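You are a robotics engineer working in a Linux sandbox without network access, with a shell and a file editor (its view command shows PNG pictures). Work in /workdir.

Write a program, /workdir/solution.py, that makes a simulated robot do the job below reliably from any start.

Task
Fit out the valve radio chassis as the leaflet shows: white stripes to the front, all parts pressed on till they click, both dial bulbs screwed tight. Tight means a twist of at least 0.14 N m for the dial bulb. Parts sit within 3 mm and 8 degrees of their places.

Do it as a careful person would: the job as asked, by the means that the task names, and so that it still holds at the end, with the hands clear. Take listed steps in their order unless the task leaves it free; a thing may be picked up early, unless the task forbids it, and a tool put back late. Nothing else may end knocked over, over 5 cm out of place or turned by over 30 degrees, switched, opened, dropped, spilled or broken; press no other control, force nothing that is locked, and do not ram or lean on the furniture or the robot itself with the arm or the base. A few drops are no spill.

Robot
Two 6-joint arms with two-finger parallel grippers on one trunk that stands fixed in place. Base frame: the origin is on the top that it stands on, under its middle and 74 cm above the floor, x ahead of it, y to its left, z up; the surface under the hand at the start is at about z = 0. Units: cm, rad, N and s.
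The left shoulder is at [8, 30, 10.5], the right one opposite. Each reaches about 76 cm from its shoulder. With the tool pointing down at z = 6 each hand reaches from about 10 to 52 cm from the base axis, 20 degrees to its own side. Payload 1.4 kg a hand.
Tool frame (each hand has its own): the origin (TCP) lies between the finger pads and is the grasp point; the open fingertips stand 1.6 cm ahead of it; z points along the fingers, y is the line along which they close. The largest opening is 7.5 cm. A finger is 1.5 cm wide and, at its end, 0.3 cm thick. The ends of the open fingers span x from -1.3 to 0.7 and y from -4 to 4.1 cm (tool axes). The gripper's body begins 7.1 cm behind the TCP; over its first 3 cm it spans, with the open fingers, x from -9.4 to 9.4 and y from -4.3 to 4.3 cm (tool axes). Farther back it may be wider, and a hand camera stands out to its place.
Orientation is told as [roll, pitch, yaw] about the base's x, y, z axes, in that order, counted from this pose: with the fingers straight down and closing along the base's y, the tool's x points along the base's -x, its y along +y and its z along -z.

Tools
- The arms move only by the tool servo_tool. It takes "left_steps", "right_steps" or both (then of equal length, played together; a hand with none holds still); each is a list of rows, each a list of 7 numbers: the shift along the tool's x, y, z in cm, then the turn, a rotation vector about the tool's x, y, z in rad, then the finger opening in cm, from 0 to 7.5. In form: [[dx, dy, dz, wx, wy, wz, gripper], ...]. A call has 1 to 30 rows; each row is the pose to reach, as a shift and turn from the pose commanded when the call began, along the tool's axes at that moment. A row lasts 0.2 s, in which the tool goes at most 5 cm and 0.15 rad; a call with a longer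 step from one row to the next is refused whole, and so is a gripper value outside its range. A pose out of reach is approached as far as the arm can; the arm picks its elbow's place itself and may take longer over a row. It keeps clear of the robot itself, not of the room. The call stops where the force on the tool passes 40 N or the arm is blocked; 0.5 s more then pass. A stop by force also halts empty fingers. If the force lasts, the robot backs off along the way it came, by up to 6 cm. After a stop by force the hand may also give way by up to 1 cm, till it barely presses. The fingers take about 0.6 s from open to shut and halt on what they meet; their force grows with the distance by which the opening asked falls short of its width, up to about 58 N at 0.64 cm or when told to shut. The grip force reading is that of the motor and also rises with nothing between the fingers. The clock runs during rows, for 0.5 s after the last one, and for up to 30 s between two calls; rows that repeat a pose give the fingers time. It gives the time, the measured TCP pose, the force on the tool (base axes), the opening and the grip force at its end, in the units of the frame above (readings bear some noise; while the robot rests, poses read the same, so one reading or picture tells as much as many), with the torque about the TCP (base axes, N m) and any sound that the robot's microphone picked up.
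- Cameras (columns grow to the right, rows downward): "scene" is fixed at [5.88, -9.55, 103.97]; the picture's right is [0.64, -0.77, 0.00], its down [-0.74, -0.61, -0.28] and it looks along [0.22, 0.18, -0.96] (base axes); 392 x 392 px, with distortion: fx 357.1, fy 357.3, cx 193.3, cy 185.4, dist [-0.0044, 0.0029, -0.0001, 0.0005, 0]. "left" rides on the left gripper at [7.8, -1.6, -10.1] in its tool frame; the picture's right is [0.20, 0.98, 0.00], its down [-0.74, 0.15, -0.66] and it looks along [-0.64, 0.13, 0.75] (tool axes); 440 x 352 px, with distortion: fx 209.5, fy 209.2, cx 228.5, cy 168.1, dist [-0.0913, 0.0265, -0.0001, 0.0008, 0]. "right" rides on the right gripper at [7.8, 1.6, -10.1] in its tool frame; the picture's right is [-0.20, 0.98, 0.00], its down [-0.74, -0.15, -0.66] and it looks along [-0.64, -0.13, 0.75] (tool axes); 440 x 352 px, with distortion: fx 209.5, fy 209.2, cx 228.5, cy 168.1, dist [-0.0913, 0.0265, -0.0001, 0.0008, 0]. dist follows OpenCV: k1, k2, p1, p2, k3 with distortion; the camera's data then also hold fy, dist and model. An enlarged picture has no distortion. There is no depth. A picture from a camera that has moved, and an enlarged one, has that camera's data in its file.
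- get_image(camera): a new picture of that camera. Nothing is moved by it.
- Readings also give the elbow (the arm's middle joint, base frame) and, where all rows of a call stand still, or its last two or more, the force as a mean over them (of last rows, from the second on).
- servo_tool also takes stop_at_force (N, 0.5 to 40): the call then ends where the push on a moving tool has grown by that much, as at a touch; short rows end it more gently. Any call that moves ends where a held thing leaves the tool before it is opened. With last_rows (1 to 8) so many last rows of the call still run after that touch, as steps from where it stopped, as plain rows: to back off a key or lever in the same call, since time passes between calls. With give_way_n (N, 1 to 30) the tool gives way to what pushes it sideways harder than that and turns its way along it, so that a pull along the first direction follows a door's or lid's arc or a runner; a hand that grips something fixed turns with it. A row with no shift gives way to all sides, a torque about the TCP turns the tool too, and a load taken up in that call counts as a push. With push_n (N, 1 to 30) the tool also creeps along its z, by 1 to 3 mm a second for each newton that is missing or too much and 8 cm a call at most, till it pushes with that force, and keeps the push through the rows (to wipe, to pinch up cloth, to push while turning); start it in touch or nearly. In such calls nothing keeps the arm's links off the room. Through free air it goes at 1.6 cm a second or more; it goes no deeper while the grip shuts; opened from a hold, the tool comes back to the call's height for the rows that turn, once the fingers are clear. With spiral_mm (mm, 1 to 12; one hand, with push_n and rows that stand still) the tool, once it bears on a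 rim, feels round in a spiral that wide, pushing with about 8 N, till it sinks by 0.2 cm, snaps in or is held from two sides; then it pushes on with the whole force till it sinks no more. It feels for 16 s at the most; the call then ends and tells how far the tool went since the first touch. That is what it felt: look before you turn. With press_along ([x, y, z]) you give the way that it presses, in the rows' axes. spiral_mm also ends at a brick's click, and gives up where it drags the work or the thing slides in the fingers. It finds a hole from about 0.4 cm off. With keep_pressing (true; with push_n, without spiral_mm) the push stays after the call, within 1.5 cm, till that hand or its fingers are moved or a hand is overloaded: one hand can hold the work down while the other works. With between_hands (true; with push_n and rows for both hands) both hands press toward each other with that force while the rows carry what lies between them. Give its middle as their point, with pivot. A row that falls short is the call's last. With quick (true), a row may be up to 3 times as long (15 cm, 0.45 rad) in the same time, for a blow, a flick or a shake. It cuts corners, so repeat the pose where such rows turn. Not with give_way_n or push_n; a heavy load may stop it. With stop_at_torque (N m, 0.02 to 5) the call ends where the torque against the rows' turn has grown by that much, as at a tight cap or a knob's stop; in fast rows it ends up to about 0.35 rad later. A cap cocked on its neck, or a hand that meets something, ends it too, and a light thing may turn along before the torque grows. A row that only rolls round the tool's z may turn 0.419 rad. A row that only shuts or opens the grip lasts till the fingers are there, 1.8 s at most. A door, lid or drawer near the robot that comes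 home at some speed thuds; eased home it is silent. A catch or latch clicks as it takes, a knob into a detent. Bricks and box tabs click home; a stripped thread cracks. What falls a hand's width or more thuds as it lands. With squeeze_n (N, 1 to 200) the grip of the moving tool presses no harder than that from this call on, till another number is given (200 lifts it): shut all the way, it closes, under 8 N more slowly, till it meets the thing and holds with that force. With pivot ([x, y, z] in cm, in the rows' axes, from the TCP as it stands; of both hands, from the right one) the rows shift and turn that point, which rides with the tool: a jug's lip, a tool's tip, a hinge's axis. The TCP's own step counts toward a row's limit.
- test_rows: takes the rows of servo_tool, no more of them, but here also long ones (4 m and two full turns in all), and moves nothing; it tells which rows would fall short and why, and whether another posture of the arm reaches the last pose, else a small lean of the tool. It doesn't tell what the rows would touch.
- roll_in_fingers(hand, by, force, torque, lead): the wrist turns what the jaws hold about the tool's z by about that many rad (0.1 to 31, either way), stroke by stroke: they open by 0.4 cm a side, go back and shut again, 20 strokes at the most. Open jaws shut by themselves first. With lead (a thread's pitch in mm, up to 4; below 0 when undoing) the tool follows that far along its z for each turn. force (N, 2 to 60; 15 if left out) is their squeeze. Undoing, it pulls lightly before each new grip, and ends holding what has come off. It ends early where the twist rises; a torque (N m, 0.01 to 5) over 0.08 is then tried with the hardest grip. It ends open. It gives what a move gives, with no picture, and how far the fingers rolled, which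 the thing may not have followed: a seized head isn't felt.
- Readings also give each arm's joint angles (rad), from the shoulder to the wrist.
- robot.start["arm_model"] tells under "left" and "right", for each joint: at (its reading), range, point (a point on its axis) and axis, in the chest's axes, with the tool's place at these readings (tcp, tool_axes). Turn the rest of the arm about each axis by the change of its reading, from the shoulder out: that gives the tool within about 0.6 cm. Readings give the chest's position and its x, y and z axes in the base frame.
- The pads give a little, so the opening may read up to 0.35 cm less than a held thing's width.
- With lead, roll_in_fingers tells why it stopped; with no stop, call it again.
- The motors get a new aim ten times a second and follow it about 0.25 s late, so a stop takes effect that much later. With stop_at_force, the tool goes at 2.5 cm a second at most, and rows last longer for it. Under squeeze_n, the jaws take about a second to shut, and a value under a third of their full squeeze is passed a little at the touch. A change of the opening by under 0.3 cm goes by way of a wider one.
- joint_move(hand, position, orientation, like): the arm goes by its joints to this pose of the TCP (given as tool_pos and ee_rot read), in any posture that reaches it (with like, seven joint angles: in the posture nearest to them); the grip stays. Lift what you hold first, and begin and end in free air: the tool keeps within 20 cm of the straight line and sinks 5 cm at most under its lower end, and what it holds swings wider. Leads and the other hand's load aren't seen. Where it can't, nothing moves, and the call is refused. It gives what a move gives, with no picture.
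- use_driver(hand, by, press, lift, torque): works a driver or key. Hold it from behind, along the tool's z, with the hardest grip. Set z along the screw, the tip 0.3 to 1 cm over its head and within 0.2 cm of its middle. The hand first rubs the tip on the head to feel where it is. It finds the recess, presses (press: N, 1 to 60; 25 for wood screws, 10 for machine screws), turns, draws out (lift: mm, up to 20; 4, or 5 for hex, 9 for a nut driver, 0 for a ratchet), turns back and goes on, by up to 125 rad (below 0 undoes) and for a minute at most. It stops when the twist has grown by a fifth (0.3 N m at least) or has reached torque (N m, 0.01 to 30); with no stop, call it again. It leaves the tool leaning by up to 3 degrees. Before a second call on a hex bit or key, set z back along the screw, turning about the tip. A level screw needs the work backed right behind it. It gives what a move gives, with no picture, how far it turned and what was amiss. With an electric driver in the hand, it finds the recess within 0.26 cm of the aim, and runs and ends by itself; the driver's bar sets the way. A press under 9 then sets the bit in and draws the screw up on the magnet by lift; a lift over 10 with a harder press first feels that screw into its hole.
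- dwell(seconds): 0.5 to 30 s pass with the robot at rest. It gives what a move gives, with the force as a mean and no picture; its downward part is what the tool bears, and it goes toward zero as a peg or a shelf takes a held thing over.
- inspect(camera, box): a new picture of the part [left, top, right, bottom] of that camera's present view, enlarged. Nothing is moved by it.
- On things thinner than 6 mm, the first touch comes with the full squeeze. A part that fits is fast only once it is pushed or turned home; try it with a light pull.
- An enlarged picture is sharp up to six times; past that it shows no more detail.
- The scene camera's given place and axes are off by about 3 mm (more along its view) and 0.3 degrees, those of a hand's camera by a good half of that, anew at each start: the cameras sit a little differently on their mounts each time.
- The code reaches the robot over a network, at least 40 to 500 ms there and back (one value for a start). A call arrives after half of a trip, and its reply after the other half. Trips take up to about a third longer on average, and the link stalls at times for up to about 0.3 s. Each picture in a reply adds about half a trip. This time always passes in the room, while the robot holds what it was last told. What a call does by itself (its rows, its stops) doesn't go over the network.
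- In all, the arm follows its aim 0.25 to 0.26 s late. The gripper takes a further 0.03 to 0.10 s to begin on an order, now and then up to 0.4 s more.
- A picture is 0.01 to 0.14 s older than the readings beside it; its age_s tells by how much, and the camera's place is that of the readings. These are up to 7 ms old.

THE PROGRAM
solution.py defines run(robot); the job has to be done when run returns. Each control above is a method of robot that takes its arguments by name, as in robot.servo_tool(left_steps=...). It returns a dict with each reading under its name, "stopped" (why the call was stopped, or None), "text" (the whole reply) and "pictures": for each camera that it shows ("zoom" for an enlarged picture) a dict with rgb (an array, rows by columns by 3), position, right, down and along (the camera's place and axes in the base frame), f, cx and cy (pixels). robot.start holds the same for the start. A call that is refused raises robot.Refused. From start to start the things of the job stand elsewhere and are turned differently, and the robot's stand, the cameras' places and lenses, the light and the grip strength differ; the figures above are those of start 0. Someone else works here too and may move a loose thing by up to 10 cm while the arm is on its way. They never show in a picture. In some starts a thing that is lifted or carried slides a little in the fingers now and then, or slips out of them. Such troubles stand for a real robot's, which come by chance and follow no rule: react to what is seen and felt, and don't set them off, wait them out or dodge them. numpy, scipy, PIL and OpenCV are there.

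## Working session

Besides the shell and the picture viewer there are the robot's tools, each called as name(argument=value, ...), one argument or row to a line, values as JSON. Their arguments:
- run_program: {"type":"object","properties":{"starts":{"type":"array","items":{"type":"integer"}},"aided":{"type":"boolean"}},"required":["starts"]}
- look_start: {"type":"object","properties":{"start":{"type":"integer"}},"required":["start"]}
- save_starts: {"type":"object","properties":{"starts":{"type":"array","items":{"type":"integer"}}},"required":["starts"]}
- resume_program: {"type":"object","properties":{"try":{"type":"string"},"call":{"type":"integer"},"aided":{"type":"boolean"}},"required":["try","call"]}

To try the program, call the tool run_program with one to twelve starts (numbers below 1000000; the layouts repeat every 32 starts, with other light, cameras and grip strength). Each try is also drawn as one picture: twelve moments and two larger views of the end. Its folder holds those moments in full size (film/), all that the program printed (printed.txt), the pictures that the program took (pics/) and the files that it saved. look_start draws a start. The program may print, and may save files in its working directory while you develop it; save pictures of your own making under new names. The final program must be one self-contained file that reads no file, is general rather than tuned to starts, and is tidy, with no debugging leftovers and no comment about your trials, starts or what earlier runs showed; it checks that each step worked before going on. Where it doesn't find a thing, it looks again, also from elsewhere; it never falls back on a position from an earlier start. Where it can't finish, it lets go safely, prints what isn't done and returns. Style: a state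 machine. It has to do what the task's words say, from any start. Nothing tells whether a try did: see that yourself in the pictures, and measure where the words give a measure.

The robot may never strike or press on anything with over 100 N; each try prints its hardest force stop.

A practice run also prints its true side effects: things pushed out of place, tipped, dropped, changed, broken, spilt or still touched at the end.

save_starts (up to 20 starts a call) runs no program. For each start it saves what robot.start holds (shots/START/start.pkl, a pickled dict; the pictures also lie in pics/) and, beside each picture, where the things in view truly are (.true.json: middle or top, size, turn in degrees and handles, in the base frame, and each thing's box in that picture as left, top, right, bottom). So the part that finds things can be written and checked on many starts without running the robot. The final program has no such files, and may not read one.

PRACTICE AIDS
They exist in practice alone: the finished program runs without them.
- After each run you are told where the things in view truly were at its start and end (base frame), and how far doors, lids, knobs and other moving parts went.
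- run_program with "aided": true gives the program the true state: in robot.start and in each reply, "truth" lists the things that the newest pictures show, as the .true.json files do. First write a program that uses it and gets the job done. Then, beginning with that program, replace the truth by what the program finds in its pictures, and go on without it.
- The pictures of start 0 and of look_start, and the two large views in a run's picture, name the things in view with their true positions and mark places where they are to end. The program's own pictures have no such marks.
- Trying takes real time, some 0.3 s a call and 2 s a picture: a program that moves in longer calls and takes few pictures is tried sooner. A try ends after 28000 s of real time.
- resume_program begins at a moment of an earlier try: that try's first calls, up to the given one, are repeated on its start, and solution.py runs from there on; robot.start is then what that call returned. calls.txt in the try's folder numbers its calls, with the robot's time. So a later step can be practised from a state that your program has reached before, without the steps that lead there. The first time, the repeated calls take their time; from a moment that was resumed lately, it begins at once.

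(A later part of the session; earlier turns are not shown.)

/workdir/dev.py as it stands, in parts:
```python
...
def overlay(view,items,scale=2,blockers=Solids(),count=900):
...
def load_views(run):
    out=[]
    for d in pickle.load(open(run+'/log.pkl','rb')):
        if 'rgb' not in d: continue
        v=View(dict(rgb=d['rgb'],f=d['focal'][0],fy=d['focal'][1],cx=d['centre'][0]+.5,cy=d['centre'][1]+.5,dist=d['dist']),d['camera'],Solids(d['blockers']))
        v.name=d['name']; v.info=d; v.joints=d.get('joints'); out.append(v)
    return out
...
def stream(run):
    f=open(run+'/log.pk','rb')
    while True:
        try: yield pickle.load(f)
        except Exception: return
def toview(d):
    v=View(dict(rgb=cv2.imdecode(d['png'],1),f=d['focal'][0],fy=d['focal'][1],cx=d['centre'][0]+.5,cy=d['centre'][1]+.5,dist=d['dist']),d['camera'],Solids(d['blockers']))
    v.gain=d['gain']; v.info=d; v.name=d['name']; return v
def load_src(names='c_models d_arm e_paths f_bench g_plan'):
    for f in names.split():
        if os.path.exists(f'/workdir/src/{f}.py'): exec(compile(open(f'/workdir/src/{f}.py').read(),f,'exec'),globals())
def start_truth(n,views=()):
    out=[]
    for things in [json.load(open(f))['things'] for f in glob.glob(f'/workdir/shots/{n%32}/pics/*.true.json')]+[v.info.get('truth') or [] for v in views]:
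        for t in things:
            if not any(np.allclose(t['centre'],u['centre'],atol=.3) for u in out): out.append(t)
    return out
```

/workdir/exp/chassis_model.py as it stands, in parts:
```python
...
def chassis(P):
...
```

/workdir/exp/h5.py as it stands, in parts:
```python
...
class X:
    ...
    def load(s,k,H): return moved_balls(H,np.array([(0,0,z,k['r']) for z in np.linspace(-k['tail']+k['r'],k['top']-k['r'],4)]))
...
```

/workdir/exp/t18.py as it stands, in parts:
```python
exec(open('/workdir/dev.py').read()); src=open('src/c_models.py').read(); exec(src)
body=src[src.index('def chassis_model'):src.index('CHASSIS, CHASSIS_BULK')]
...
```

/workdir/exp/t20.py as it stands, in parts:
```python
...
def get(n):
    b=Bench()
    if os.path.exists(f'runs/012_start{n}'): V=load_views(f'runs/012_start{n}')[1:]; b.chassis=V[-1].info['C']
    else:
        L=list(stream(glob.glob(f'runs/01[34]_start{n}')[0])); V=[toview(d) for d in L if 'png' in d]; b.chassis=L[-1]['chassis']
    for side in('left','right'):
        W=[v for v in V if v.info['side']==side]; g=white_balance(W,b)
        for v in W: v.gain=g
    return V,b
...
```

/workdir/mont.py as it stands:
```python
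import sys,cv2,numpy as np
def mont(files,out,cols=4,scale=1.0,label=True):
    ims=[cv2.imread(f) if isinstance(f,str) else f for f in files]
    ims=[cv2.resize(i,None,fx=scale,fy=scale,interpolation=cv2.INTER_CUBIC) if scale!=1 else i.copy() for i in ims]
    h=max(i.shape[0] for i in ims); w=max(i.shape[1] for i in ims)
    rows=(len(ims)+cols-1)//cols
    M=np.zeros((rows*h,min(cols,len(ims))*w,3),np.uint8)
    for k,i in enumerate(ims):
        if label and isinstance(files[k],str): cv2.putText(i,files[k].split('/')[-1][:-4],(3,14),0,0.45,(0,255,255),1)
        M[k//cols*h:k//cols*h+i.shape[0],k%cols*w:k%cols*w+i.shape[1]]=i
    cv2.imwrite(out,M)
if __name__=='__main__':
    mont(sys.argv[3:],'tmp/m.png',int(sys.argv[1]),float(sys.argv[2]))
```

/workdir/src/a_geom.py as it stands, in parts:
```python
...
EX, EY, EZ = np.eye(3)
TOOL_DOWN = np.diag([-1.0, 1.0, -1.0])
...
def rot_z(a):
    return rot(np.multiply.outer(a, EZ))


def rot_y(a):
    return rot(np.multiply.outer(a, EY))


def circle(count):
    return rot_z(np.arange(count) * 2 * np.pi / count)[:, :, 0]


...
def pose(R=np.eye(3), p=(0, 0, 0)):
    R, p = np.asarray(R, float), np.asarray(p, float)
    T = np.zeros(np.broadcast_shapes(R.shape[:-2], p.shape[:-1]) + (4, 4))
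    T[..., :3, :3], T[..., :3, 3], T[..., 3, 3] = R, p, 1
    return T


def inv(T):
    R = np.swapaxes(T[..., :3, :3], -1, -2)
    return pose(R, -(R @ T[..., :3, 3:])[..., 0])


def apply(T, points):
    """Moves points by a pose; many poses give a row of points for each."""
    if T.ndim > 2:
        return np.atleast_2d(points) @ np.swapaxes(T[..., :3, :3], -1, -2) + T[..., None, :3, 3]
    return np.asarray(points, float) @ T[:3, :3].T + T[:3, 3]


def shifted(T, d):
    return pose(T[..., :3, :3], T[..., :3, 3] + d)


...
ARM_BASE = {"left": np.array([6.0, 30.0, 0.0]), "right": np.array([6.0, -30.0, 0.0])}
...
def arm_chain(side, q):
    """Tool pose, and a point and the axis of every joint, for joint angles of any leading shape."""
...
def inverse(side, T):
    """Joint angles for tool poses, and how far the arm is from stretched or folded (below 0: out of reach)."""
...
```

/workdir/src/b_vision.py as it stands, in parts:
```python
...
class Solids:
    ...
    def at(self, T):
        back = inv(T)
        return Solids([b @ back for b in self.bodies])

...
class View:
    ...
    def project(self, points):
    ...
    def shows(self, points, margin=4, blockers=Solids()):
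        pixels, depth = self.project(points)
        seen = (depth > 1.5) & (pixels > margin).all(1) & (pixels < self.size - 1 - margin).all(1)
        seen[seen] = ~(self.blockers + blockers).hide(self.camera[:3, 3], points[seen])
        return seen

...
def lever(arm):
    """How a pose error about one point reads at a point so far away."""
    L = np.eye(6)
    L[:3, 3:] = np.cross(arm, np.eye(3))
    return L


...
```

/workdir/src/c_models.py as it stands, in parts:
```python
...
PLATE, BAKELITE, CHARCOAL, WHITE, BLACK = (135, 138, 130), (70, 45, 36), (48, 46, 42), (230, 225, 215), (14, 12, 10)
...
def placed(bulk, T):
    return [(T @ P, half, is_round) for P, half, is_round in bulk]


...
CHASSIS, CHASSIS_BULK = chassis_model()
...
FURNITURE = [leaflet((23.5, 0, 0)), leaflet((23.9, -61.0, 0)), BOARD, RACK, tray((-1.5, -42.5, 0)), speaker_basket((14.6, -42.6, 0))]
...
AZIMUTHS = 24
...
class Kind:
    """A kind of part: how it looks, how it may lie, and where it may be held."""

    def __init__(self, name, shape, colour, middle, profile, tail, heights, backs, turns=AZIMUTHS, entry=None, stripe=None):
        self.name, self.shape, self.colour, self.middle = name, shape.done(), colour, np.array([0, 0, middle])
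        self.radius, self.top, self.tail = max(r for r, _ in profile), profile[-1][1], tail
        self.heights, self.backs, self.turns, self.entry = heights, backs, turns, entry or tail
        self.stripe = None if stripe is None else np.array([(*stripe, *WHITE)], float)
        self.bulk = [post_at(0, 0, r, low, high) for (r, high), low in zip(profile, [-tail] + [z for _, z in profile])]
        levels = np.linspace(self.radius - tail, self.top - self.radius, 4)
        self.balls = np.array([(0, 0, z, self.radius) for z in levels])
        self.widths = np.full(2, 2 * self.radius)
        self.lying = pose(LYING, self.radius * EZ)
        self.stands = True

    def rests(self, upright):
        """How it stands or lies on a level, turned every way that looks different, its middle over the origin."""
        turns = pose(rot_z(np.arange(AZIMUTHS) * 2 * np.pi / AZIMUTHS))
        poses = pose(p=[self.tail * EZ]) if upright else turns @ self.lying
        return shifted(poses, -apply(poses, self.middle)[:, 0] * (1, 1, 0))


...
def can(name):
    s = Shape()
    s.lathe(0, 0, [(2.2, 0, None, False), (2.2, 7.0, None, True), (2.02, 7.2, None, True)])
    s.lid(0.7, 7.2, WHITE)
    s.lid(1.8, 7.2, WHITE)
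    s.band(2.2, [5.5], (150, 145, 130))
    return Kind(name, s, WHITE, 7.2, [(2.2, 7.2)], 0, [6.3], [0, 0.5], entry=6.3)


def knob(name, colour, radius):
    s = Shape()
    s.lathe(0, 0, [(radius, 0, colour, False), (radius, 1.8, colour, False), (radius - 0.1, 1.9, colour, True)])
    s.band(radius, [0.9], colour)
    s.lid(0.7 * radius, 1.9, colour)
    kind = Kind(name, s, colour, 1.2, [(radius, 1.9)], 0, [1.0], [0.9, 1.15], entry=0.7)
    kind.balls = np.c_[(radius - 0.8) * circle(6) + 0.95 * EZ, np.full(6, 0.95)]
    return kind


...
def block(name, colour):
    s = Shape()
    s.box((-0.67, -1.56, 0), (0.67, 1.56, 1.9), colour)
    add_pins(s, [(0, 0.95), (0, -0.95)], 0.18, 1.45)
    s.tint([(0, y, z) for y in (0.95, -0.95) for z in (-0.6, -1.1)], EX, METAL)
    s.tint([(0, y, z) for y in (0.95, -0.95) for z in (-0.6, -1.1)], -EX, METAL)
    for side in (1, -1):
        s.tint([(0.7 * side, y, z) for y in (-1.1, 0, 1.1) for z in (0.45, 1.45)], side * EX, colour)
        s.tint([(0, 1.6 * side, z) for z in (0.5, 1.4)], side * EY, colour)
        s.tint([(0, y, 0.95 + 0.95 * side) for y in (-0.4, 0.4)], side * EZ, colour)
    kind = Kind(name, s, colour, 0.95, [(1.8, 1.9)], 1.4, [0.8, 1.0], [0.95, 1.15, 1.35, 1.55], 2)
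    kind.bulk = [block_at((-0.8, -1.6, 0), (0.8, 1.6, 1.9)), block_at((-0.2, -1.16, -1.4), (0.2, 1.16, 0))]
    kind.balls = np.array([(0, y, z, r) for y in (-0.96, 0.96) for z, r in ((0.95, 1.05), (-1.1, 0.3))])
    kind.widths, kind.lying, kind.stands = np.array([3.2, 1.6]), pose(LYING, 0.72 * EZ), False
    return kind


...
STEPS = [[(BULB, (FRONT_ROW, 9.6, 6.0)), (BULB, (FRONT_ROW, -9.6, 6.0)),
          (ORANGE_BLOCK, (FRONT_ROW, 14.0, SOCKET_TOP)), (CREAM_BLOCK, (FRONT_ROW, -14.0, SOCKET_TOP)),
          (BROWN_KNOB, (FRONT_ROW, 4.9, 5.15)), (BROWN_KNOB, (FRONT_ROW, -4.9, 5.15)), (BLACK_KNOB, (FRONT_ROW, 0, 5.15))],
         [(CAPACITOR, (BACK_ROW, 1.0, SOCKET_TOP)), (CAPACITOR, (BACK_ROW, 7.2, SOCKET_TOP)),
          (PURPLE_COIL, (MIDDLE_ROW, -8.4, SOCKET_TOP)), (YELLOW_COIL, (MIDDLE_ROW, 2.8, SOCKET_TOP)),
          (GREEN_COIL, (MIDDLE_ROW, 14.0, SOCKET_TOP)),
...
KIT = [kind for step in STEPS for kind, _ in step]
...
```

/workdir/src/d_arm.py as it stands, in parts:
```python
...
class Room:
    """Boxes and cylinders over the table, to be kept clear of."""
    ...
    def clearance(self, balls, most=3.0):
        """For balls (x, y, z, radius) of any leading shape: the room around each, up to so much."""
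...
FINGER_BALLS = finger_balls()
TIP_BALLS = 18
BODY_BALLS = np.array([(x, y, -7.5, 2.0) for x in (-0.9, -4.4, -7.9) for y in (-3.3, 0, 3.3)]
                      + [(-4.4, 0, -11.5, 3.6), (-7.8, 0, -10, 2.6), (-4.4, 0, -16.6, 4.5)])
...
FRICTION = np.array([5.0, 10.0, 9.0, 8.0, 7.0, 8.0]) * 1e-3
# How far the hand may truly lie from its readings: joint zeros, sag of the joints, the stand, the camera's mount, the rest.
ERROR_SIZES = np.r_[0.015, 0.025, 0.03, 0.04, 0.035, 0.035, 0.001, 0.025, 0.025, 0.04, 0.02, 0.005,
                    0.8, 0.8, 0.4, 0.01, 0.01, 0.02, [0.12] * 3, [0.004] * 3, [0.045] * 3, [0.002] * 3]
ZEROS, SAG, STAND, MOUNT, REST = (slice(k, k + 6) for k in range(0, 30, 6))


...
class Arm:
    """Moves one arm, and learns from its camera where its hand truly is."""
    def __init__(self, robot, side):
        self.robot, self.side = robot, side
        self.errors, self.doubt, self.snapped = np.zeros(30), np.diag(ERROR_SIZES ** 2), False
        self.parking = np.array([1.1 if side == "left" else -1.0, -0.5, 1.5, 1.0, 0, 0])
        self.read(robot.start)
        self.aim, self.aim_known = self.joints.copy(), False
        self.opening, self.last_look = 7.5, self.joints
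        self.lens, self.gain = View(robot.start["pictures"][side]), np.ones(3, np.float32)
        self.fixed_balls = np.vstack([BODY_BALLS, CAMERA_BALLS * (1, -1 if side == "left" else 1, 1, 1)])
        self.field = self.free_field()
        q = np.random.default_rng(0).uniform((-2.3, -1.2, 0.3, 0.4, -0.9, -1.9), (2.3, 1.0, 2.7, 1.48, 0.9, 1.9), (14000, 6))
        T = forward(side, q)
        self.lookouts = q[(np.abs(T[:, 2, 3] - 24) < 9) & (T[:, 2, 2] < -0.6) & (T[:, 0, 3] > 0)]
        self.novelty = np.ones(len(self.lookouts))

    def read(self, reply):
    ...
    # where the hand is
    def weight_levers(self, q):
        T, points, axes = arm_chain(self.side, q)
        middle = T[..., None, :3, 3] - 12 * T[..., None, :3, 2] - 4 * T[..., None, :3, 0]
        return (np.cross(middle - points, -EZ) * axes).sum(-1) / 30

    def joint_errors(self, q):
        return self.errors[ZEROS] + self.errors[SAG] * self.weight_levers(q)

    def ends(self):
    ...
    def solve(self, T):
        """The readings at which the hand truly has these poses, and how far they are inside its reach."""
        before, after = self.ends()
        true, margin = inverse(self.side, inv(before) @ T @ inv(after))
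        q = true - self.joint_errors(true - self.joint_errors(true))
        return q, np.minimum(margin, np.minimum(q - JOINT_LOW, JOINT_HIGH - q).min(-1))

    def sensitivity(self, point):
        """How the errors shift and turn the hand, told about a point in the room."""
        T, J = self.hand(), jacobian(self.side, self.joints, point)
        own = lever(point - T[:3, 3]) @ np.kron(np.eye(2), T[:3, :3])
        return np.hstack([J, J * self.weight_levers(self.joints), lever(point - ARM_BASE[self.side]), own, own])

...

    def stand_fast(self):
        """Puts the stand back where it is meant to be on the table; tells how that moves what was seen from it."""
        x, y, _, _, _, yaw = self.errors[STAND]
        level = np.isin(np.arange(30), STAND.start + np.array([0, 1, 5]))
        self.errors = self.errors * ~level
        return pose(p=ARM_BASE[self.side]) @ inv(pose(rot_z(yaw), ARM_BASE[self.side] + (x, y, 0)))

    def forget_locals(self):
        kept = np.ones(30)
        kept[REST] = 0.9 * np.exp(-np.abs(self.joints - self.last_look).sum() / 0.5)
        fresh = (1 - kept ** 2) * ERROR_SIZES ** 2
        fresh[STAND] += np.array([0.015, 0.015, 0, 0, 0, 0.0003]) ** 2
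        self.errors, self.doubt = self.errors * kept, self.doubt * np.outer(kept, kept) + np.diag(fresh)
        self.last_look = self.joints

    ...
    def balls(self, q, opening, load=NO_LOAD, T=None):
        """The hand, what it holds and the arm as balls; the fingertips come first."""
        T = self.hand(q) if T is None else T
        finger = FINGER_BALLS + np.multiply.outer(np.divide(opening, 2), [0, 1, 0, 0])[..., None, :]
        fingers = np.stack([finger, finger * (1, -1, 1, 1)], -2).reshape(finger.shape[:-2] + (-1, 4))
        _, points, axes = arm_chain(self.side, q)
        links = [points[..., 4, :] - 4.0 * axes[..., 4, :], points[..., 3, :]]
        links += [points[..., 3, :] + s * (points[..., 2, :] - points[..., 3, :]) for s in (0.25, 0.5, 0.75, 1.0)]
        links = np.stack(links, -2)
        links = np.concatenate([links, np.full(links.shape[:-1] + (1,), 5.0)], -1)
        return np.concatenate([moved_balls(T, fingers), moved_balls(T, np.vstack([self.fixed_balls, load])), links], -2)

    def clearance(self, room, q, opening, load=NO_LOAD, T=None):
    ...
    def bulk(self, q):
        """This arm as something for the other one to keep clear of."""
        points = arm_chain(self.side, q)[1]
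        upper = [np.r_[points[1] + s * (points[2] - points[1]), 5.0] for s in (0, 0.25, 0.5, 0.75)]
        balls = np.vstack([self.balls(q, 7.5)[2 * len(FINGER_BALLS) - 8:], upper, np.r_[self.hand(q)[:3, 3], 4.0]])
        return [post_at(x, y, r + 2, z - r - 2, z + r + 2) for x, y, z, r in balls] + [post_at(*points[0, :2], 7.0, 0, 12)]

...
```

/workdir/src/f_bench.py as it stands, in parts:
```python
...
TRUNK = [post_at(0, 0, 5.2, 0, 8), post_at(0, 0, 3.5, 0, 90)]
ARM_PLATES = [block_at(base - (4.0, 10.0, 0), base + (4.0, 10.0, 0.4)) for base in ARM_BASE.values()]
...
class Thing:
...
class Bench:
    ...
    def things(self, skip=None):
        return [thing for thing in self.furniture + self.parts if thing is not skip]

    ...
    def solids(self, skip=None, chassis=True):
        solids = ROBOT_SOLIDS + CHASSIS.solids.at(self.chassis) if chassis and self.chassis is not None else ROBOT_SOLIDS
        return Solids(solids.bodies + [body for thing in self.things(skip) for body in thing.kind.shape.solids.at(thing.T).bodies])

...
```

```bash
cd /workdir && python - <<'E'
import re
s=open('src/d_arm.py').read()
s=s.replace('''# How far the hand may truly lie from its readings: joint zeros, sag of the joints, the stand, the camera's mount, the rest.
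ERROR_SIZES = np.r_[0.015, 0.025, 0.03, 0.04, 0.035, 0.035, 0.001, 0.025, 0.025, 0.04, 0.02, 0.005,
                    0.8, 0.8, 0.4, 0.01, 0.01, 0.02, [0.12] * 3, [0.004] * 3, [0.045] * 3, [0.002] * 3]
ZEROS, SAG, STAND, MOUNT, REST = (slice(k, k + 6) for k in range(0, 30, 6))
''','''# How far the hand may truly lie from its readings, in six groups of six: the joints' zeros, their sag under the
# hand's weight, their errors that change with their angles, the stand, the camera's mount, and the rest.
ERROR_SIZES = np.array([(0.015, 0.03, 0.04, 0.045, 0.035, 0.035), (0.001, 0.03, 0.04, 0.045, 0.02, 0.005),
                        (0.005, 0.05, 0.015, 0.01, 0.01, 0.003), (1.3, 0.8, 0.5, 0.01, 0.01, 0.02),
                        (0.12, 0.12, 0.15, 0.004, 0.004, 0.004), (0.045, 0.045, 0.045, 0.002, 0.002, 0.002)]).ravel()
JOINTS, STAND, MOUNT, REST = slice(0, 18), slice(18, 24), slice(24, 30), slice(30, 36)
''')
s=s.replace("np.zeros(30), np.diag","np.zeros(36), np.diag")
s=s.replace("uniform((-2.3, -1.2, 0.3,","uniform((-2.3, -0.9, 0.3,")
s=s.replace('''    def weight_levers(self, q):
        T, points, axes = arm_chain(self.side, q)
        middle = T[..., None, :3, 3] - 12 * T[..., None, :3, 2] - 4 * T[..., None, :3, 0]
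        return (np.cross(middle - points, -EZ) * axes).sum(-1) / 30

    def joint_errors(self, q):
        return self.errors[ZEROS] + self.errors[SAG] * self.weight_levers(q)
''','''    def error_terms(self, q):
        T, points, axes = arm_chain(self.side, q)
        levers = T[..., None, :3, 3] - 12 * T[..., None, :3, 2] - 4 * T[..., None, :3, 0] - points
        return np.stack([np.ones_like(q), (levers[..., 0] * axes[..., 1] - levers[..., 1] * axes[..., 0]) / 30, np.cos(q) - 0.7], -2)

    def joint_errors(self, q):
        return (self.errors[JOINTS].reshape(3, 6) * self.error_terms(q)).sum(-2)
''')
s=s.replace("return np.hstack([J, J * self.weight_levers(self.joints), lever(point - ARM_BASE[self.side]), own, own])",
            "return np.hstack([J * term for term in self.error_terms(self.joints)] + [lever(point - ARM_BASE[self.side]), own, own])")
a=s.index("    def stand_fast"); b=s.index("    def forget_locals")
s=s[:a]+s[b:]
s=s.replace("kept = np.ones(30)","kept = np.ones(36)")
open('src/d_arm.py','w').write(s)

s=open('src/c_models.py').read()
s=s.replace("turns=AZIMUTHS, entry=None, stripe=None):","turns=AZIMUTHS, stripe=None):")
s=s.replace("self.heights, self.backs, self.turns, self.entry = heights, backs, turns, entry or tail",
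            "self.heights, self.backs, self.turns = heights, backs, turns\n        self.entry = self.rise = tail")
s=s.replace("self.widths = np.full(2, 2 * self.radius)","self.widths = np.full(AZIMUTHS, 2 * self.radius)")
s=s.replace('''    return Kind(name, s, WHITE, 7.2, [(2.2, 7.2)], 0, [6.3], [0, 0.5], entry=6.3)
''','''    kind = Kind(name, s, WHITE, 7.2, [(2.2, 7.2)], 0, [6.3], [0, 0.5])
    kind.entry, kind.rise = 0.9, 6.3
    return kind
''')
s=s.replace('''[1.0], [0.9, 1.15], entry=0.7)
''','''[1.0], [0.9, 1.15])
    kind.entry = kind.rise = 0.7
''')
s=s.replace("np.array([3.2, 1.6]), pose","np.array([3.2, 1.6, 3.2, 1.6]), pose")
s=s.replace('''    """A kind of part: how it looks, how it may lie, and where it may be held."""
''','''    """A kind of part: how it looks, how it may lie, and where it may be held.

    Going to its seat, it is among other things from `rise` above it, and has to be well aligned from `entry` above it.
    """
''')
open('src/c_models.py','w').write(s)
E
cat > src/g_plan.py <<'E'


# ---------------------------------------------------------------- how to take a part to its seat
LEANS = np.radians([0, 10, 20, 30, 38, 44, 48, 55, 70, 90, 110, 130])
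FINGER_PLAY, HOVER, STOP_COST = 0.9, 1.2, 2.0
SLACK = np.r_[np.full(TIP_BALLS, 0.12), np.full(2 * len(FINGER_BALLS) - TIP_BALLS, 0.3), np.full(len(BODY_BALLS) + 9, 0.7)]


@lru_cache(None)
def grips_on(kind):
    """Tool poses on a part, its width at each, and a number shared by the grips that its symmetry makes alike."""
    ways = np.array([pose(rot_y(-lean) @ TOOL_DOWN, height * EZ) @ pose(p=-back * EZ)
                     for lean in np.r_[LEANS, -LEANS[1:]] for height in kind.heights for back in kind.backs])
    count = len(kind.widths)
    way, azimuth = np.divmod(np.arange(len(ways) * count), count)
    period = count // kind.turns
    return pose(rot_z(azimuth * 2 * np.pi / count)) @ ways[way], kind.widths[azimuth], way * period + azimuth % period


class Holds:
    """All the ways in which the hands can hold a part at some places, each with its cost."""

    def __init__(self, kind, places, rise, rooms):
        grips, widths, keys = grips_on(kind)
        sideways, upward = (places[:, 2, :3].astype(np.float32) @ grips[:, :3, axis].T.astype(np.float32) for axis in (1, 2))
        pairs = np.argwhere((np.abs(sideways) < 0.2) & (upward < (-0.05 if len(places) == 1 else -0.55)))
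        setback = np.linalg.norm(grips[:, :3, 3] - kind.heights[0] * EZ, axis=1)
        found = [np.zeros((0, 4))]
        for number, (arm, room) in enumerate(rooms.items()):
            for place, grip in (chunk.T for chunk in np.array_split(pairs, 1 + len(pairs) // 3000)):
                near = inverse(arm.side, places[place] @ grips[grip])[1] > -0.2
                place, grip = place[near], grip[near]
                tools = places[place] @ grips[grip]
                q, margin = arm.solve(tools)
                margin = np.minimum(margin, arm.solve(shifted(tools, rise * EZ))[1])
                place, grip, tools, q, margin = (column[margin > 0.05] for column in (place, grip, tools, q, margin))
                gap = (arm.clearance(room, q, widths[grip] + FINGER_PLAY, T=tools) - SLACK).min(-1)
                cost = (0.9 * np.arccos(np.minimum(-tools[:, 2, 2], 1)) + 2 * np.abs(tools[:, 2, 1]) + 0.3 * np.abs(q[:, 4]) + 0.08 * np.abs(q[:, 5])
                        + np.exp(-margin / 0.08) + np.exp(-np.maximum(gap, 0) / 0.25) + 0.25 * setback[grip])
                found.append(np.c_[place, grip, np.full(len(q), number), cost][gap > 0])
        found = np.vstack(found)
        self.place, self.grip, self.arm = found[:, :3].T.astype(int)
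        self.places, self.cost = places, found[:, 3]
        self.key, self.key_count = keys[self.grip] * 2 + self.arm, 2 * keys.max() + 2

    def least_by_key(self, costs):
        least = np.full(self.key_count, np.inf)
        np.minimum.at(least, self.key, costs)
        return least

    def least_by_place(self, costs):
        least = np.full(len(self.places), np.inf)
        np.minimum.at(least, self.place, costs)
        return least


def resting_places(part, bench):
    """Poses in which the part can be put down to be taken in another way."""
    kind = part.kind
    cells = bench.cells(3)
    cells = cells[bench.level(cells) == 0] * (1, 1, 0)
    size = max(kind.radius, (kind.top + kind.tail) / 2 * (not kind.stands)) + 1.5
    balls = np.c_[cells + (size + 1) * EZ, np.zeros(len(cells))]
    room = Room([piece for piece in bench.bulk(part)])
    free = np.min([room.clearance(np.c_[cells + offset + 1.3 * EZ, np.full(len(cells), 0.0)], 1.3) for offset in size * circle(12)] +
                  [room.clearance(np.c_[cells + 1.3 * EZ, np.zeros(len(cells))], 1.3)], axis=0) > 0.95
    cells = cells[free]
    reach = np.array([np.linalg.norm(cells - base, axis=1) for base in ARM_BASE.values()])
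    costs = np.abs(reach - 32).min(0) + 0.5 * np.maximum(reach.max(0) - 45, 0) + 0.3 * np.linalg.norm(cells - part.T[:3, 3], axis=1)
    spots = []
    while len(spots) < 14 and len(cells) and np.isfinite(costs.min()):
        spots.append(cells[np.argmin(costs)])
        costs[np.linalg.norm(cells - spots[-1], axis=1) < 5] = np.inf
    spots = np.array(spots).reshape(-1, 1, 3)
    turns = pose(rot_z(np.arange(6) * np.pi / 3))[:6 if kind.turns == 1 else 1]
    places = [shifted(kind.rests(True) @ turns, spots)] if kind.stands else []
    if part.T[2, 2] < 0.7 or not kind.stands:
        places.append(shifted(kind.rests(False)[::2], spots))
    return np.concatenate([group.reshape(-1, 4, 4) for group in places])


class Plan:
    """Ways to take a part to its seat, either at once or by putting it down between grips."""

    def __init__(self, part, seat, bench, rooms, jitter):
        kind = part.kind
        self.kind, self.arms, self.bench, self.rooms, self.part = kind, list(rooms), bench, rooms, part
        self.starts = Holds(kind, part.T[None], kind.tail + 1.0, rooms)
        self.seats = Holds(kind, seat[None], kind.rise + HOVER, rooms)
        self.stops = None
        self.ready = kind.stripe is None or part.stripe_seen
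        for holds in (self.starts, self.seats):
            holds.cost += jitter * np.random.default_rng(len(holds.cost)).random(holds.key_count)[holds.key]
        self.finishing = self.seats.least_by_key(self.seats.cost)
        onward = self.finishing if self.ready else np.full(len(self.finishing), np.inf)
        if (self.starts.cost + onward[self.starts.key]).min(initial=np.inf) > 2 * STOP_COST and len(self.starts.key):
            onward = np.minimum(onward, self.weigh_stops())
        self.costs = self.starts.cost + onward[self.starts.key]

    def weigh_stops(self):
        """For each way of holding: the least cost of going on by way of a stop."""
        stops = self.stops = Holds(self.kind, resting_places(self.part, self.bench), 1.5, self.rooms)
        ready = (stops.places[stops.place, 2, 2] > 0.7) | (self.kind.stripe is None)
        stopping = np.full(stops.key_count, np.inf)
        for _ in range(3):
            onward = np.minimum(np.where(ready, self.finishing[stops.key], np.inf), stopping[stops.key])
            self.stop_costs = stops.cost + STOP_COST + stops.least_by_place(stops.cost + onward)[stops.place]
            stopping = stops.least_by_key(self.stop_costs)
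        return stopping

    def picks(self):
        """The best ways to take hold of the part: arm and number of the grip."""
        order = np.argsort(self.costs)[:40]
        return [(self.arms[self.starts.arm[k]], self.starts.grip[k]) for k in order if np.isfinite(self.costs[k])]

    def goals(self, arm, grip):
        """The best poses to take the part to in this grip, and whether each is its seat."""
        grips, _, keys = grips_on(self.kind)
        key, offers = 2 * keys[grip] + self.arms.index(arm), []
        for holds, costs in [(self.seats, self.seats.cost)] * self.ready + ([(self.stops, self.stop_costs)] if self.stops else []):
            offers += [(costs[k], holds.places[holds.place[k]] @ grips[holds.grip[k]] @ inv(grips[grip]), holds is self.seats)
                       for k in np.flatnonzero((holds.key == key) & np.isfinite(costs))]
        return [offer[1:] for offer in sorted(offers, key=lambda offer: offer[0])[:12]]
E
cat > exp/t41.py <<'E'
exec(open('/workdir/dev.py').read()); load_src()
KINDS={k.name:k for k in KIT}
class Rb: start=pickle.load(open('/workdir/shots/0/start.pkl','rb'))
arms=[Arm(Rb,s) for s in('left','right')]
def restore(d):
    b=Bench(); b.chassis=d['chassis']; b.surveyed=True; b.furniture=[Thing(FURNITURE[i],T) for i,T in d['furniture']]; b.parts=[Thing(KINDS[k],T) for k,T,_ in d['parts']]; return b
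def level(T):
    if abs(T[2,2])<.9: return T@pose(rot_z(np.arctan2(-T[2,1],-T[2,0])))
    return T
def descr(kind,g):
    G=grips_on(kind)[0][g]; return 'lean%4.0f'%(np.degrees(np.arccos(-G[2,2]))*np.sign(G[2,0]+1e-9))
if __name__=='__main__':
  for n in map(int,sys.argv[1:]):
    b=restore(pickle.load(open(f'tmp/bench{n}.pk','rb'))); rng=np.random.default_rng(n); out=[]; t00=time.process_time()
    for kind,place in [x for s in STEPS for x in s]:
        loose=[p for p in b.parts if p.kind is kind and p.seat is None]
        if not loose: out.append(kind.name+' missing'); continue
        p=loose[0]; seat=b.chassis@pose(p=place); log=''
        if kind.turns==24: p.T=level(p.T)
        if kind.turns==1: p.T=p.T@pose(rot_z(rng.uniform(0,6.3))) if p.T[2,2]>.7 else level(p.T)
        for hop in range(5):
            p.stripe_seen=p.T[2,2]>.7; t=time.process_time()
            rooms={a:Room(b.bulk(p)+o.bulk(o.parking)) for a,o in(arms,arms[::-1])}
            pl=Plan(p,seat,b,rooms,0); pk=pl.picks()
            if not pk: log+=' FAIL starts %d seats %d'%(len(pl.starts.key),len(pl.seats.key)); break
            a,g=pk[0]; goal,final=pl.goals(a,g)[0]; p.T=goal
            log+=' [%s %s c%.1f%s]'%(a.side[0],descr(kind,g),pl.costs.min(),'' if final else ' ->%.0f,%.0f %.0fs'%(*goal[:2,3],time.process_time()-t))
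            if final: break
        p.T=seat; p.seat=1
        if hop or 'FAIL' in log or pl.costs.min()>2.2 or len(sys.argv)==2: out.append(kind.name[:3]+kind.name[-3:]+log)
    print(n,'%.0fs'%(time.process_time()-t00),*out,sep='\n   ' if len(sys.argv)==2 else ' | ',flush=True)
E
export OMP_NUM_THREADS=1 OPENBLAS_NUM_THREADS=1; python exp/t41.py 0
```

```text
Traceback (most recent call last):
  File "/workdir/exp/t41.py", line 24, in <module>
    pl=Plan(p,seat,b,rooms,0); pk=pl.picks()
  File "g_plan", line 88, in __init__
  File "g_plan", line 37, in __init__
  File "d_arm", line 223, in clearance
  File "d_arm", line 214, in balls
ValueError: cannot reshape array of size 0 into shape (0,newaxis,4)
```

```bash
cd /workdir && python - <<'E'
s=open('src/d_arm.py').read()
s=s.replace(".reshape(finger.shape[:-2] + (-1, 4))",".reshape(finger.shape[:-2] + (2 * len(FINGER_BALLS), 4))")
open('src/d_arm.py','w').write(s)
E
export OMP_NUM_THREADS=1 OPENBLAS_NUM_THREADS=1; python exp/t41.py 0
```

```text
Traceback (most recent call last):
  File "/workdir/exp/t41.py", line 26, in <module>
    a,g=pk[0]; goal,final=pl.goals(a,g)[0]; p.T=goal
                          ~~~~~~~~^^^^^
  File "g_plan", line 120, in goals
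TypeError: can't multiply sequence by non-int of type 'numpy.bool'
```

```bash
cd /workdir && python - <<'E'
s=open('src/g_plan.py').read()
s=s.replace("[(self.seats, self.seats.cost)] * self.ready +","[(self.seats, self.seats.cost)] * bool(self.ready) +")
open('src/g_plan.py','w').write(s)
E
export OMP_NUM_THREADS=1 OPENBLAS_NUM_THREADS=1; python exp/t41.py 0; (python exp/t41.py 1 2 5 6 7 8 > tmp/a.txt & python exp/t41.py 9 10 12 15 16 18 > tmp/b.txt; wait); cat tmp/a.txt tmp/b.txt
```

```text
0
   11s
   diaulb [l lean   0 c0.9]
   diaulb [r lean   0 c0.8]
   oraock FAIL starts 0 seats 133
   creock FAIL starts 6 seats 314
   bronob [l lean   0 c1.0]
   bronob [r lean   0 c1.0]
   blanob [r lean -10 c1.3]
   captor [l lean  70 c7.1 ->-9,8 1s] [l lean  44 c2.6]
   captor [l lean 110 c7.0 ->-9,8 1s] [l lean  48 c2.6]
   puroil [l lean   0 c0.4]
   yeloil [r lean -38 c3.7 ->14,5 4s] [l lean   0 c0.5]
   greoil [l lean   0 c0.2]
   blalve [l lean -10 c0.8]
   clelve [l lean   0 c0.5]
   scrcan [l lean -20 c2.3]
   scrcan [l lean -10 c0.6]
   scrcan [l lean -10 c0.7]
   gollve [l lean -10 c1.0]
   redlve [l lean   0 c0.7]
   redlve [l lean   0 c0.6]
1 | 6s | oraock FAIL starts 2 seats 139 | creock FAIL starts 12 seats 309 | captor [l lean  48 c3.5] | captor FAIL starts 0 seats 402
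2 | 12s | oraock [l lean-130 c8.4 ->-7,13 2s] [l lean -70 c3.3] | creock FAIL starts 0 seats 183 | captor [l lean-110 c7.1 ->-1,62 1s] [l lean  44 c2.9] | captor [l lean  44 c2.7] | clelve [l lean   0 c3.3 ->10,9 4s] [l lean -10 c0.6] | gollve [l lean -30 c3.6 ->14,60 4s] [l lean   0 c0.5]
5 | 7s | oraock FAIL starts 16 seats 144 | creock FAIL starts 22 seats 326 | captor [l lean  90 c5.7 ->-9,8 1s] [l lean  44 c2.6] | captor FAIL starts 0 seats 412
6 | 2s | oraock FAIL starts 0 seats 210 | creock FAIL starts 0 seats 199 | captor [l lean  44 c3.3] | captor [l lean-110 c7.2 ->-3,61 1s] [l lean  44 c2.9]
7 | 5s | oraock FAIL starts 14 seats 134 | creock FAIL starts 12 seats 307 | captor [l lean  48 c3.4] | captor FAIL starts 0 seats 456 | greoil FAIL starts 0 seats 191
8 | 6s | oraock FAIL starts 0 seats 119 | creock FAIL starts 0 seats 319 | captor [l lean  55 c3.7] | captor FAIL starts 3 seats 388 | greoil [r lean -30 c3.3 ->13,13 4s] [l lean   0 c0.2]
9 | 7s | oraock FAIL starts 19 seats 140 | creock FAIL starts 0 seats 314 | captor [l lean-110 c9.8 ->7,8 1s] [r lean -90 c5.8 ->6,-15 1s] [l lean  44 c2.6] | captor [l lean  90 c5.8 ->-9,6 1s] [l lean  48 c2.7]
10 | 7s | oraock [l lean-110 c7.5 ->-7,14 2s] [l lean -70 c3.4] | creock [l lean-110 c7.5 ->-7,14 2s] [l lean -70 c3.3] | captor [l lean  90 c5.6 ->-10,61 1s] [l lean  44 c2.6] | captor [l lean  90 c5.8 ->4,64 1s] [l lean  44 c2.6]
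12 | 10s | oraock FAIL starts 0 seats 132 | creock FAIL starts 19 seats 324 | captor [l lean-110 c7.4 ->-6,14 1s] [r lean  44 c3.2] | captor FAIL starts 2 seats 376 | greoil [r lean -30 c3.4 ->13,11 4s] [l lean   0 c0.2]
15 | 8s | oraock FAIL starts 0 seats 0 | creock FAIL starts 12 seats 236 | captor [l lean-110 c7.6 ->-11,19 1s] [l lean  48 c2.9] | captor FAIL starts 7 seats 401 | greoil [l lean  10 c3.1 ->-8,11 4s] [l lean   0 c0.4]
16 | 5s | oraock FAIL starts 0 seats 136 | creock FAIL starts 4 seats 235 | captor [l lean-110 c7.0 ->-6,14 1s] [r lean  44 c2.9] | captor FAIL starts 0 seats 431
18 | 4s | oraock FAIL starts 0 seats 199 | creock FAIL starts 10 seats 126 | captor [l lean  44 c2.6] | captor [l lean-110 c7.3 ->-3,59 1s] [l lean  44 c3.0]/workdir/exp/t41.py:11: RuntimeWarning: invalid value encountered in arccos
  G=grips_on(kind)[0][g]; return 'lean%4.0f'%(np.degrees(np.arccos(-G[2,2]))*np.sign(G[2,0]+1e-9))
/workdir/exp/t41.py:11: RuntimeWarning: invalid value encountered in arccos
  G=grips_on(kind)[0][g]; return 'lean%4.0f'%(np.degrees(np.arccos(-G[2,2]))*np.sign(G[2,0]+1e-9))
```

```bash
cd /workdir && cat > exp/t42.py <<'E'
exec(open('/workdir/exp/t41.py').read().split("if __name__")[0])
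for n in [0,1,2,5,6,7,8,9,12,15,16,18]:
    b=restore(pickle.load(open(f'tmp/bench{n}.pk','rb')))
    for p in b.parts:
        if p.T[2,2]>.7: continue
        if p.kind.turns!=2: p.T=level(p.T)
        rooms={a:Room(b.bulk(p)+o.bulk(o.parking)) for a,o in(arms,arms[::-1])}
        h=Holds(p.kind,p.T[None],2.5,rooms)
        if len(h.key)>8: continue
        G,W,_=grips_on(p.kind); T=p.T@G; k=(abs(T[:,2,1])<.2)&(T[:,2,2]<-.05); best=[]
        for a,room in rooms.items():
            q,m=a.solve(T[k]); m=np.minimum(m,a.solve(shifted(T[k],2.5*EZ))[1]); ok=m>.05
            if ok.any():
                g=a.clearance(room,q[ok],W[k][ok]+.9,T=T[k][ok])-SLACK; j=g.min(1).argmax(); best.append('%s n%d gap %.2f ball %d %s'%(a.side[0],ok.sum(),g[j].min(),g[j].argmin(),descr(p.kind,np.flatnonzero(k)[ok][j])))
        print(n,p.kind.name,len(h.key),'at',p.middle().round(1),'rel',apply(inv(b.chassis),p.middle())[:2].round(0),'head %.0f'%np.degrees(np.arctan2(p.T[1,2],p.T[0,2])),'up',p.T[2,:3].round(2),best)
E
python exp/t42.py 2>/dev/null
```

```text
0 capacitor 4 at [50.6 26.5  1.5] rel [21. 15.] head 78 up [-1.   -0.   -0.01] ['l n32 gap 0.12 ball 0 lean-110']
0 capacitor 1 at [44.3 22.7  1.5] rel [15. 11.] head -124 up [-1.    0.    0.01] ['l n78 gap 0.25 ball 4 lean  90', 'r n22 gap -2.84 ball 50 lean  48']
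0 orange block 0 at [ 27.5 -21.7   0.7] rel [ -2. -33.] head -100 up [-1.    0.   -0.01] ['l n8 gap -0.81 ball 7 lean-130', 'r n145 gap -0.38 ball 7 lean -90']
0 cream block 6 at [10.9 -9.2  0.7] rel [-19. -21.] head -50 up [-1.    0.01 -0.01] ['l n24 gap -0.50 ball 50 lean -90', 'r n141 gap 0.29 ball 0 lean  70']
1 capacitor 0 at [55.  51.9  1.5] rel [23. 31.] head 78 up [-1.  0. -0.] ['l n4 gap -0.96 ball 50 lean-130']
1 orange block 1 at [55.3 -4.1  0.7] rel [ 27. -25.] head 178 up [-1.    0.   -0.02] ['l n52 gap -0.03 ball 39 lean  55', 'r n56 gap 0.05 ball 39 lean  55']
2 capacitor 2 at [47.1 56.9  1.5] rel [18. 15.] head 11 up [-1. -0.  0.] ['l n8 gap 0.19 ball 0 lean-110']
2 orange block 4 at [55.7 14.5  0.8] rel [ 26. -28.] head 26 up [-1.   -0.01  0.01] ['l n16 gap 0.25 ball 0 lean-130']
2 cream block 0 at [14.8 23.6  0.7] rel [-15. -19.] head -146 up [-1.  0. -0.] ['l n112 gap -1.19 ball 40 lean  90', 'r n56 gap -5.45 ball 53 lean  30']
5 capacitor 4 at [45.8 13.3  1.5] rel [16.  2.] head 147 up [-1. -0. -0.] ['l n36 gap 0.23 ball 0 lean  90']
5 capacitor 0 at [54.2 37.6  1.5] rel [24. 27.] head 131 up [-1. -0.  0.] ['l n57 gap -0.08 ball 38 lean  70']
6 capacitor 2 at [41.6 37.2  1.5] rel [17.  5.] head -46 up [-1. -0. -0.] ['l n24 gap 0.16 ball 0 lean-110']
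6 orange block 0 at [56.8  5.5  0.8] rel [ 32. -26.] head -26 up [-1.   -0.01  0.01] ['l n8 gap -2.56 ball 40 lean-130']
6 cream block 0 at [41.5 69.6  0.8] rel [16. 38.] head -120 up [-1.  0.  0.] ['l n64 gap -1.18 ball 51 lean  70']
7 capacitor 0 at [49.2 10.2  1.5] rel [20. -2.] head -25 up [-1.    0.    0.01] ['l n8 gap -0.36 ball 36 lean-110']
7 green coil 0 at [50.8 -3.4  1.6] rel [ 21. -16.] head 93 up [-1.    0.   -0.01] ['l n14 gap -0.57 ball 0 lean  55', 'r n6 gap -0.54 ball 1 lean-130']
8 capacitor 3 at [54.9 43.8  1.5] rel [28. 25.] head -129 up [-1.  0. -0.] ['l n32 gap 0.19 ball 0 lean  70']
8 orange block 0 at [ 43.9 -17.    0.7] rel [ 13. -35.] head 29 up [-1. -0.  0.] ['r n24 gap -0.48 ball 10 lean-130']
8 cream block 0 at [ 64.1 -10.9   0.7] rel [ 33. -30.] head 12 up [-1.    0.    0.01] ['r n8 gap -0.42 ball 40 lean-130']
9 capacitor 1 at [48.7 20.9  1.5] rel [19.  9.] head 30 up [-1.   -0.    0.01] ['l n12 gap 0.18 ball 0 lean-110']
9 cream block 0 at [ 40.3 -22.5   0.7] rel [ 11. -35.] head -27 up [-1. -0. -0.] ['r n26 gap -0.20 ball 6 lean -90']
12 capacitor 2 at [47.6 26.2  1.4] rel [18.  9.] head 11 up [-1.   -0.   -0.01] ['l n12 gap 0.08 ball 0 lean-110']
12 capacitor 1 at [44.4 32.2  1.4] rel [15. 15.] head -58 up [-1.   -0.   -0.02] ['l n25 gap 0.13 ball 4 lean -90']
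12 orange block 0 at [47.   6.4  0.7] rel [ 18. -10.] head 146 up [-1.   -0.   -0.01] ['l n64 gap -0.77 ball 30 lean  70']
15 capacitor 2 at [42.5 29.1  1.4] rel [20. 11.] head 33 up [-1.    0.   -0.01] ['l n12 gap 0.10 ball 0 lean-110']
15 capacitor 7 at [ 4.7 49.2  1.6] rel [-18.  32.] head 177 up [-1.    0.    0.02] ['l n54 gap 0.38 ball 0 lean -90']
15 orange block 0 at [57.1 -8.8  0.8] rel [ 34. -27.] head -15 up [-1.    0.    0.01] ['r n8 gap -1.92 ball 40 lean-130']
16 capacitor 2 at [48.4 24.5  1.4] rel [22. 14.] head 0 up [-1.   -0.   -0.01] ['l n12 gap 0.10 ball 0 lean-110']
16 capacitor 0 at [61.5 37.8  1.4] rel [34. 28.] head -26 up [-1.  0. -0.] ['l n4 gap -3.04 ball 50 lean-130']
16 orange block 0 at [43.9 -2.7  0.7] rel [ 19. -14.] head 60 up [-1.   -0.    0.01] ['l n92 gap -0.95 ball 30 lean  70', 'r n16 gap -0.46 ball 50 lean-130']
16 cream block 4 at [42.9 17.1  0.7] rel [17.  6.] head -171 up [-1.   -0.01 -0.  ] ['l n72 gap 0.37 ball 1 lean  70', 'r n48 gap -2.92 ball 50 lean  48']
18 capacitor 2 at [42.3 45.3  1.5] rel [18. 10.] head 48 up [-1. -0. -0.] ['l n12 gap 0.12 ball 0 lean-110']
18 orange block 0 at [38.2 33.1  0.8] rel [14. -3.] head 87 up [-1.   -0.    0.01] ['l n104 gap -0.30 ball 24 lean -90']
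```

```bash
cd /workdir && cat > exp/plot.py <<'E'
def plan_view(b,s=6,title=''):
    im=np.full((int(84*s),int(132*s),3),255,np.uint8)
    px=lambda p:np.rint(np.c_[(82-p[:,1])*s,(74-p[:,0])*s]).astype(np.int32)
    def draw(bulk,col):
        for T,h,r in bulk:
            pts=np.vstack([circle(16)*h[0]+z*h[2]*EZ for z in(1,-1)]) if r else np.array([(i,j,k) for i in(1,-1) for j in(1,-1) for k in(1,-1)])*h
            cv2.polylines(im,[cv2.convexHull(px(apply(T,pts)))],True,col,1,cv2.LINE_AA)
    draw(TRUNK+ARM_PLATES+placed(CHASSIS_BULK,b.chassis),(120,120,120))
    for f in b.furniture: draw(placed(f.kind.bulk,f.T),(0,120,0))
    for p in b.parts: draw(placed(p.kind.bulk,p.T),(0,0,255) if p.T[2,2]<.7 else (200,0,0))
    for base in ARM_BASE.values(): cv2.circle(im,tuple(px(base[None])[0]),int(51*s),(200,200,200))
    cv2.putText(im,title,(5,20),0,.7,(0,0,0),2); return im
E
cat > exp/t43.py <<'E'
exec(open('/workdir/exp/t41.py').read().split("if __name__")[0]); exec(open('/workdir/exp/plot.py').read())
mont([plan_view(restore(pickle.load(open(f'tmp/bench{n}.pk','rb'))),5,str(n)) for n in map(int,sys.argv[1:])],'tmp/plan.png',2,1)
E
python exp/t43.py 0 2 6 7 8 16
```

```text
(no output)
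```

View /workdir/tmp/plan.png

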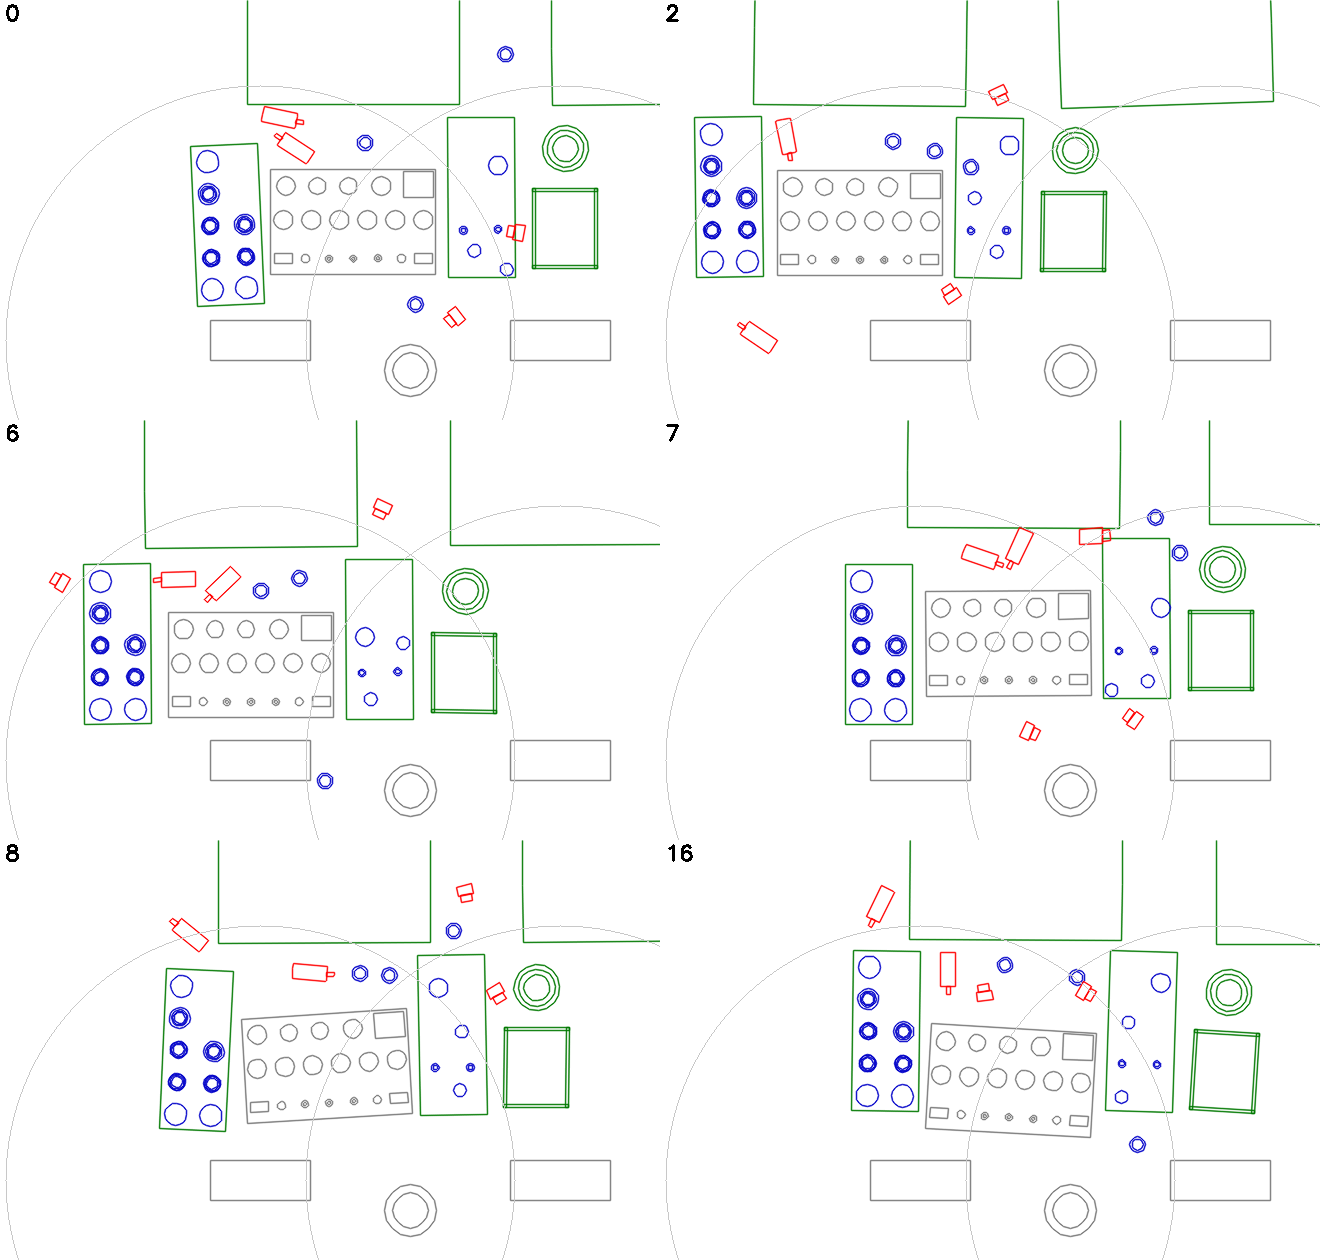

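```bash
cd /workdir && cat > exp/t44.py <<'E'
exec(open('/workdir/exp/t41.py').read().split("if __name__")[0])
def getV(n):
    if os.path.exists(f'runs/012_start{n}'): return load_views(f'runs/012_start{n}')[1:]
    return [toview(d) for d in stream(glob.glob(f'runs/01[34]_start{n}')[0]) if 'png' in d]
ims=[]
for n,name,k in [(0,'orange block',0),(7,'green coil',0),(16,'orange block',0),(8,'orange block',0),(6,'orange block',0),(16,'capacitor',1)]:
    b=restore(pickle.load(open(f'tmp/bench{n}.pk','rb'))); p=[p for p in b.parts if p.kind.name==name][k]; V=getV(n); m=p.middle()
    W=sorted([v for v in V if v.shows(m[None],15,b.solids(p))[0]],key=lambda v:np.linalg.norm(v.camera[:3,3]-m)**2/(v.camera[2,3]))[:2]
    for v in (W+W)[:2]:
        im=overlay(v,[(t.kind.shape,t.T) for t in b.things()],3,count=150); c=(v.project(m[None])[0][0]*3).astype(int)
        im=cv2.copyMakeBorder(im,150,150,150,150,0)[c[1]:c[1]+300,c[0]:c[0]+300].copy(); cv2.putText(im,f'{n} {name}',(3,15),0,.5,(0,255,255),1); ims.append(im)
    print(n,name,m,[(t['centre'],t['tilt']) for t in start_truth(n,V) if name[:3] in t['name'] and name[-3:] in t['name']])
mont(ims,'tmp/x.png',4,1)
E
python exp/t44.py
```

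```text
0 orange block [ 27.521 -21.686   0.704] []
7 green coil [50.827 -3.385  1.567] [([51.4, -5.3, 1.5], 90)]
16 orange block [43.939 -2.654  0.682] []
8 orange block [ 43.898 -16.965   0.696] []
6 orange block [56.806  5.487  0.788] []
16 capacitor [61.502 37.821  1.43 ] [([46.6, 25.3, 1.5], 90), ([59.4, 39.3, 1.5], 90)]
```

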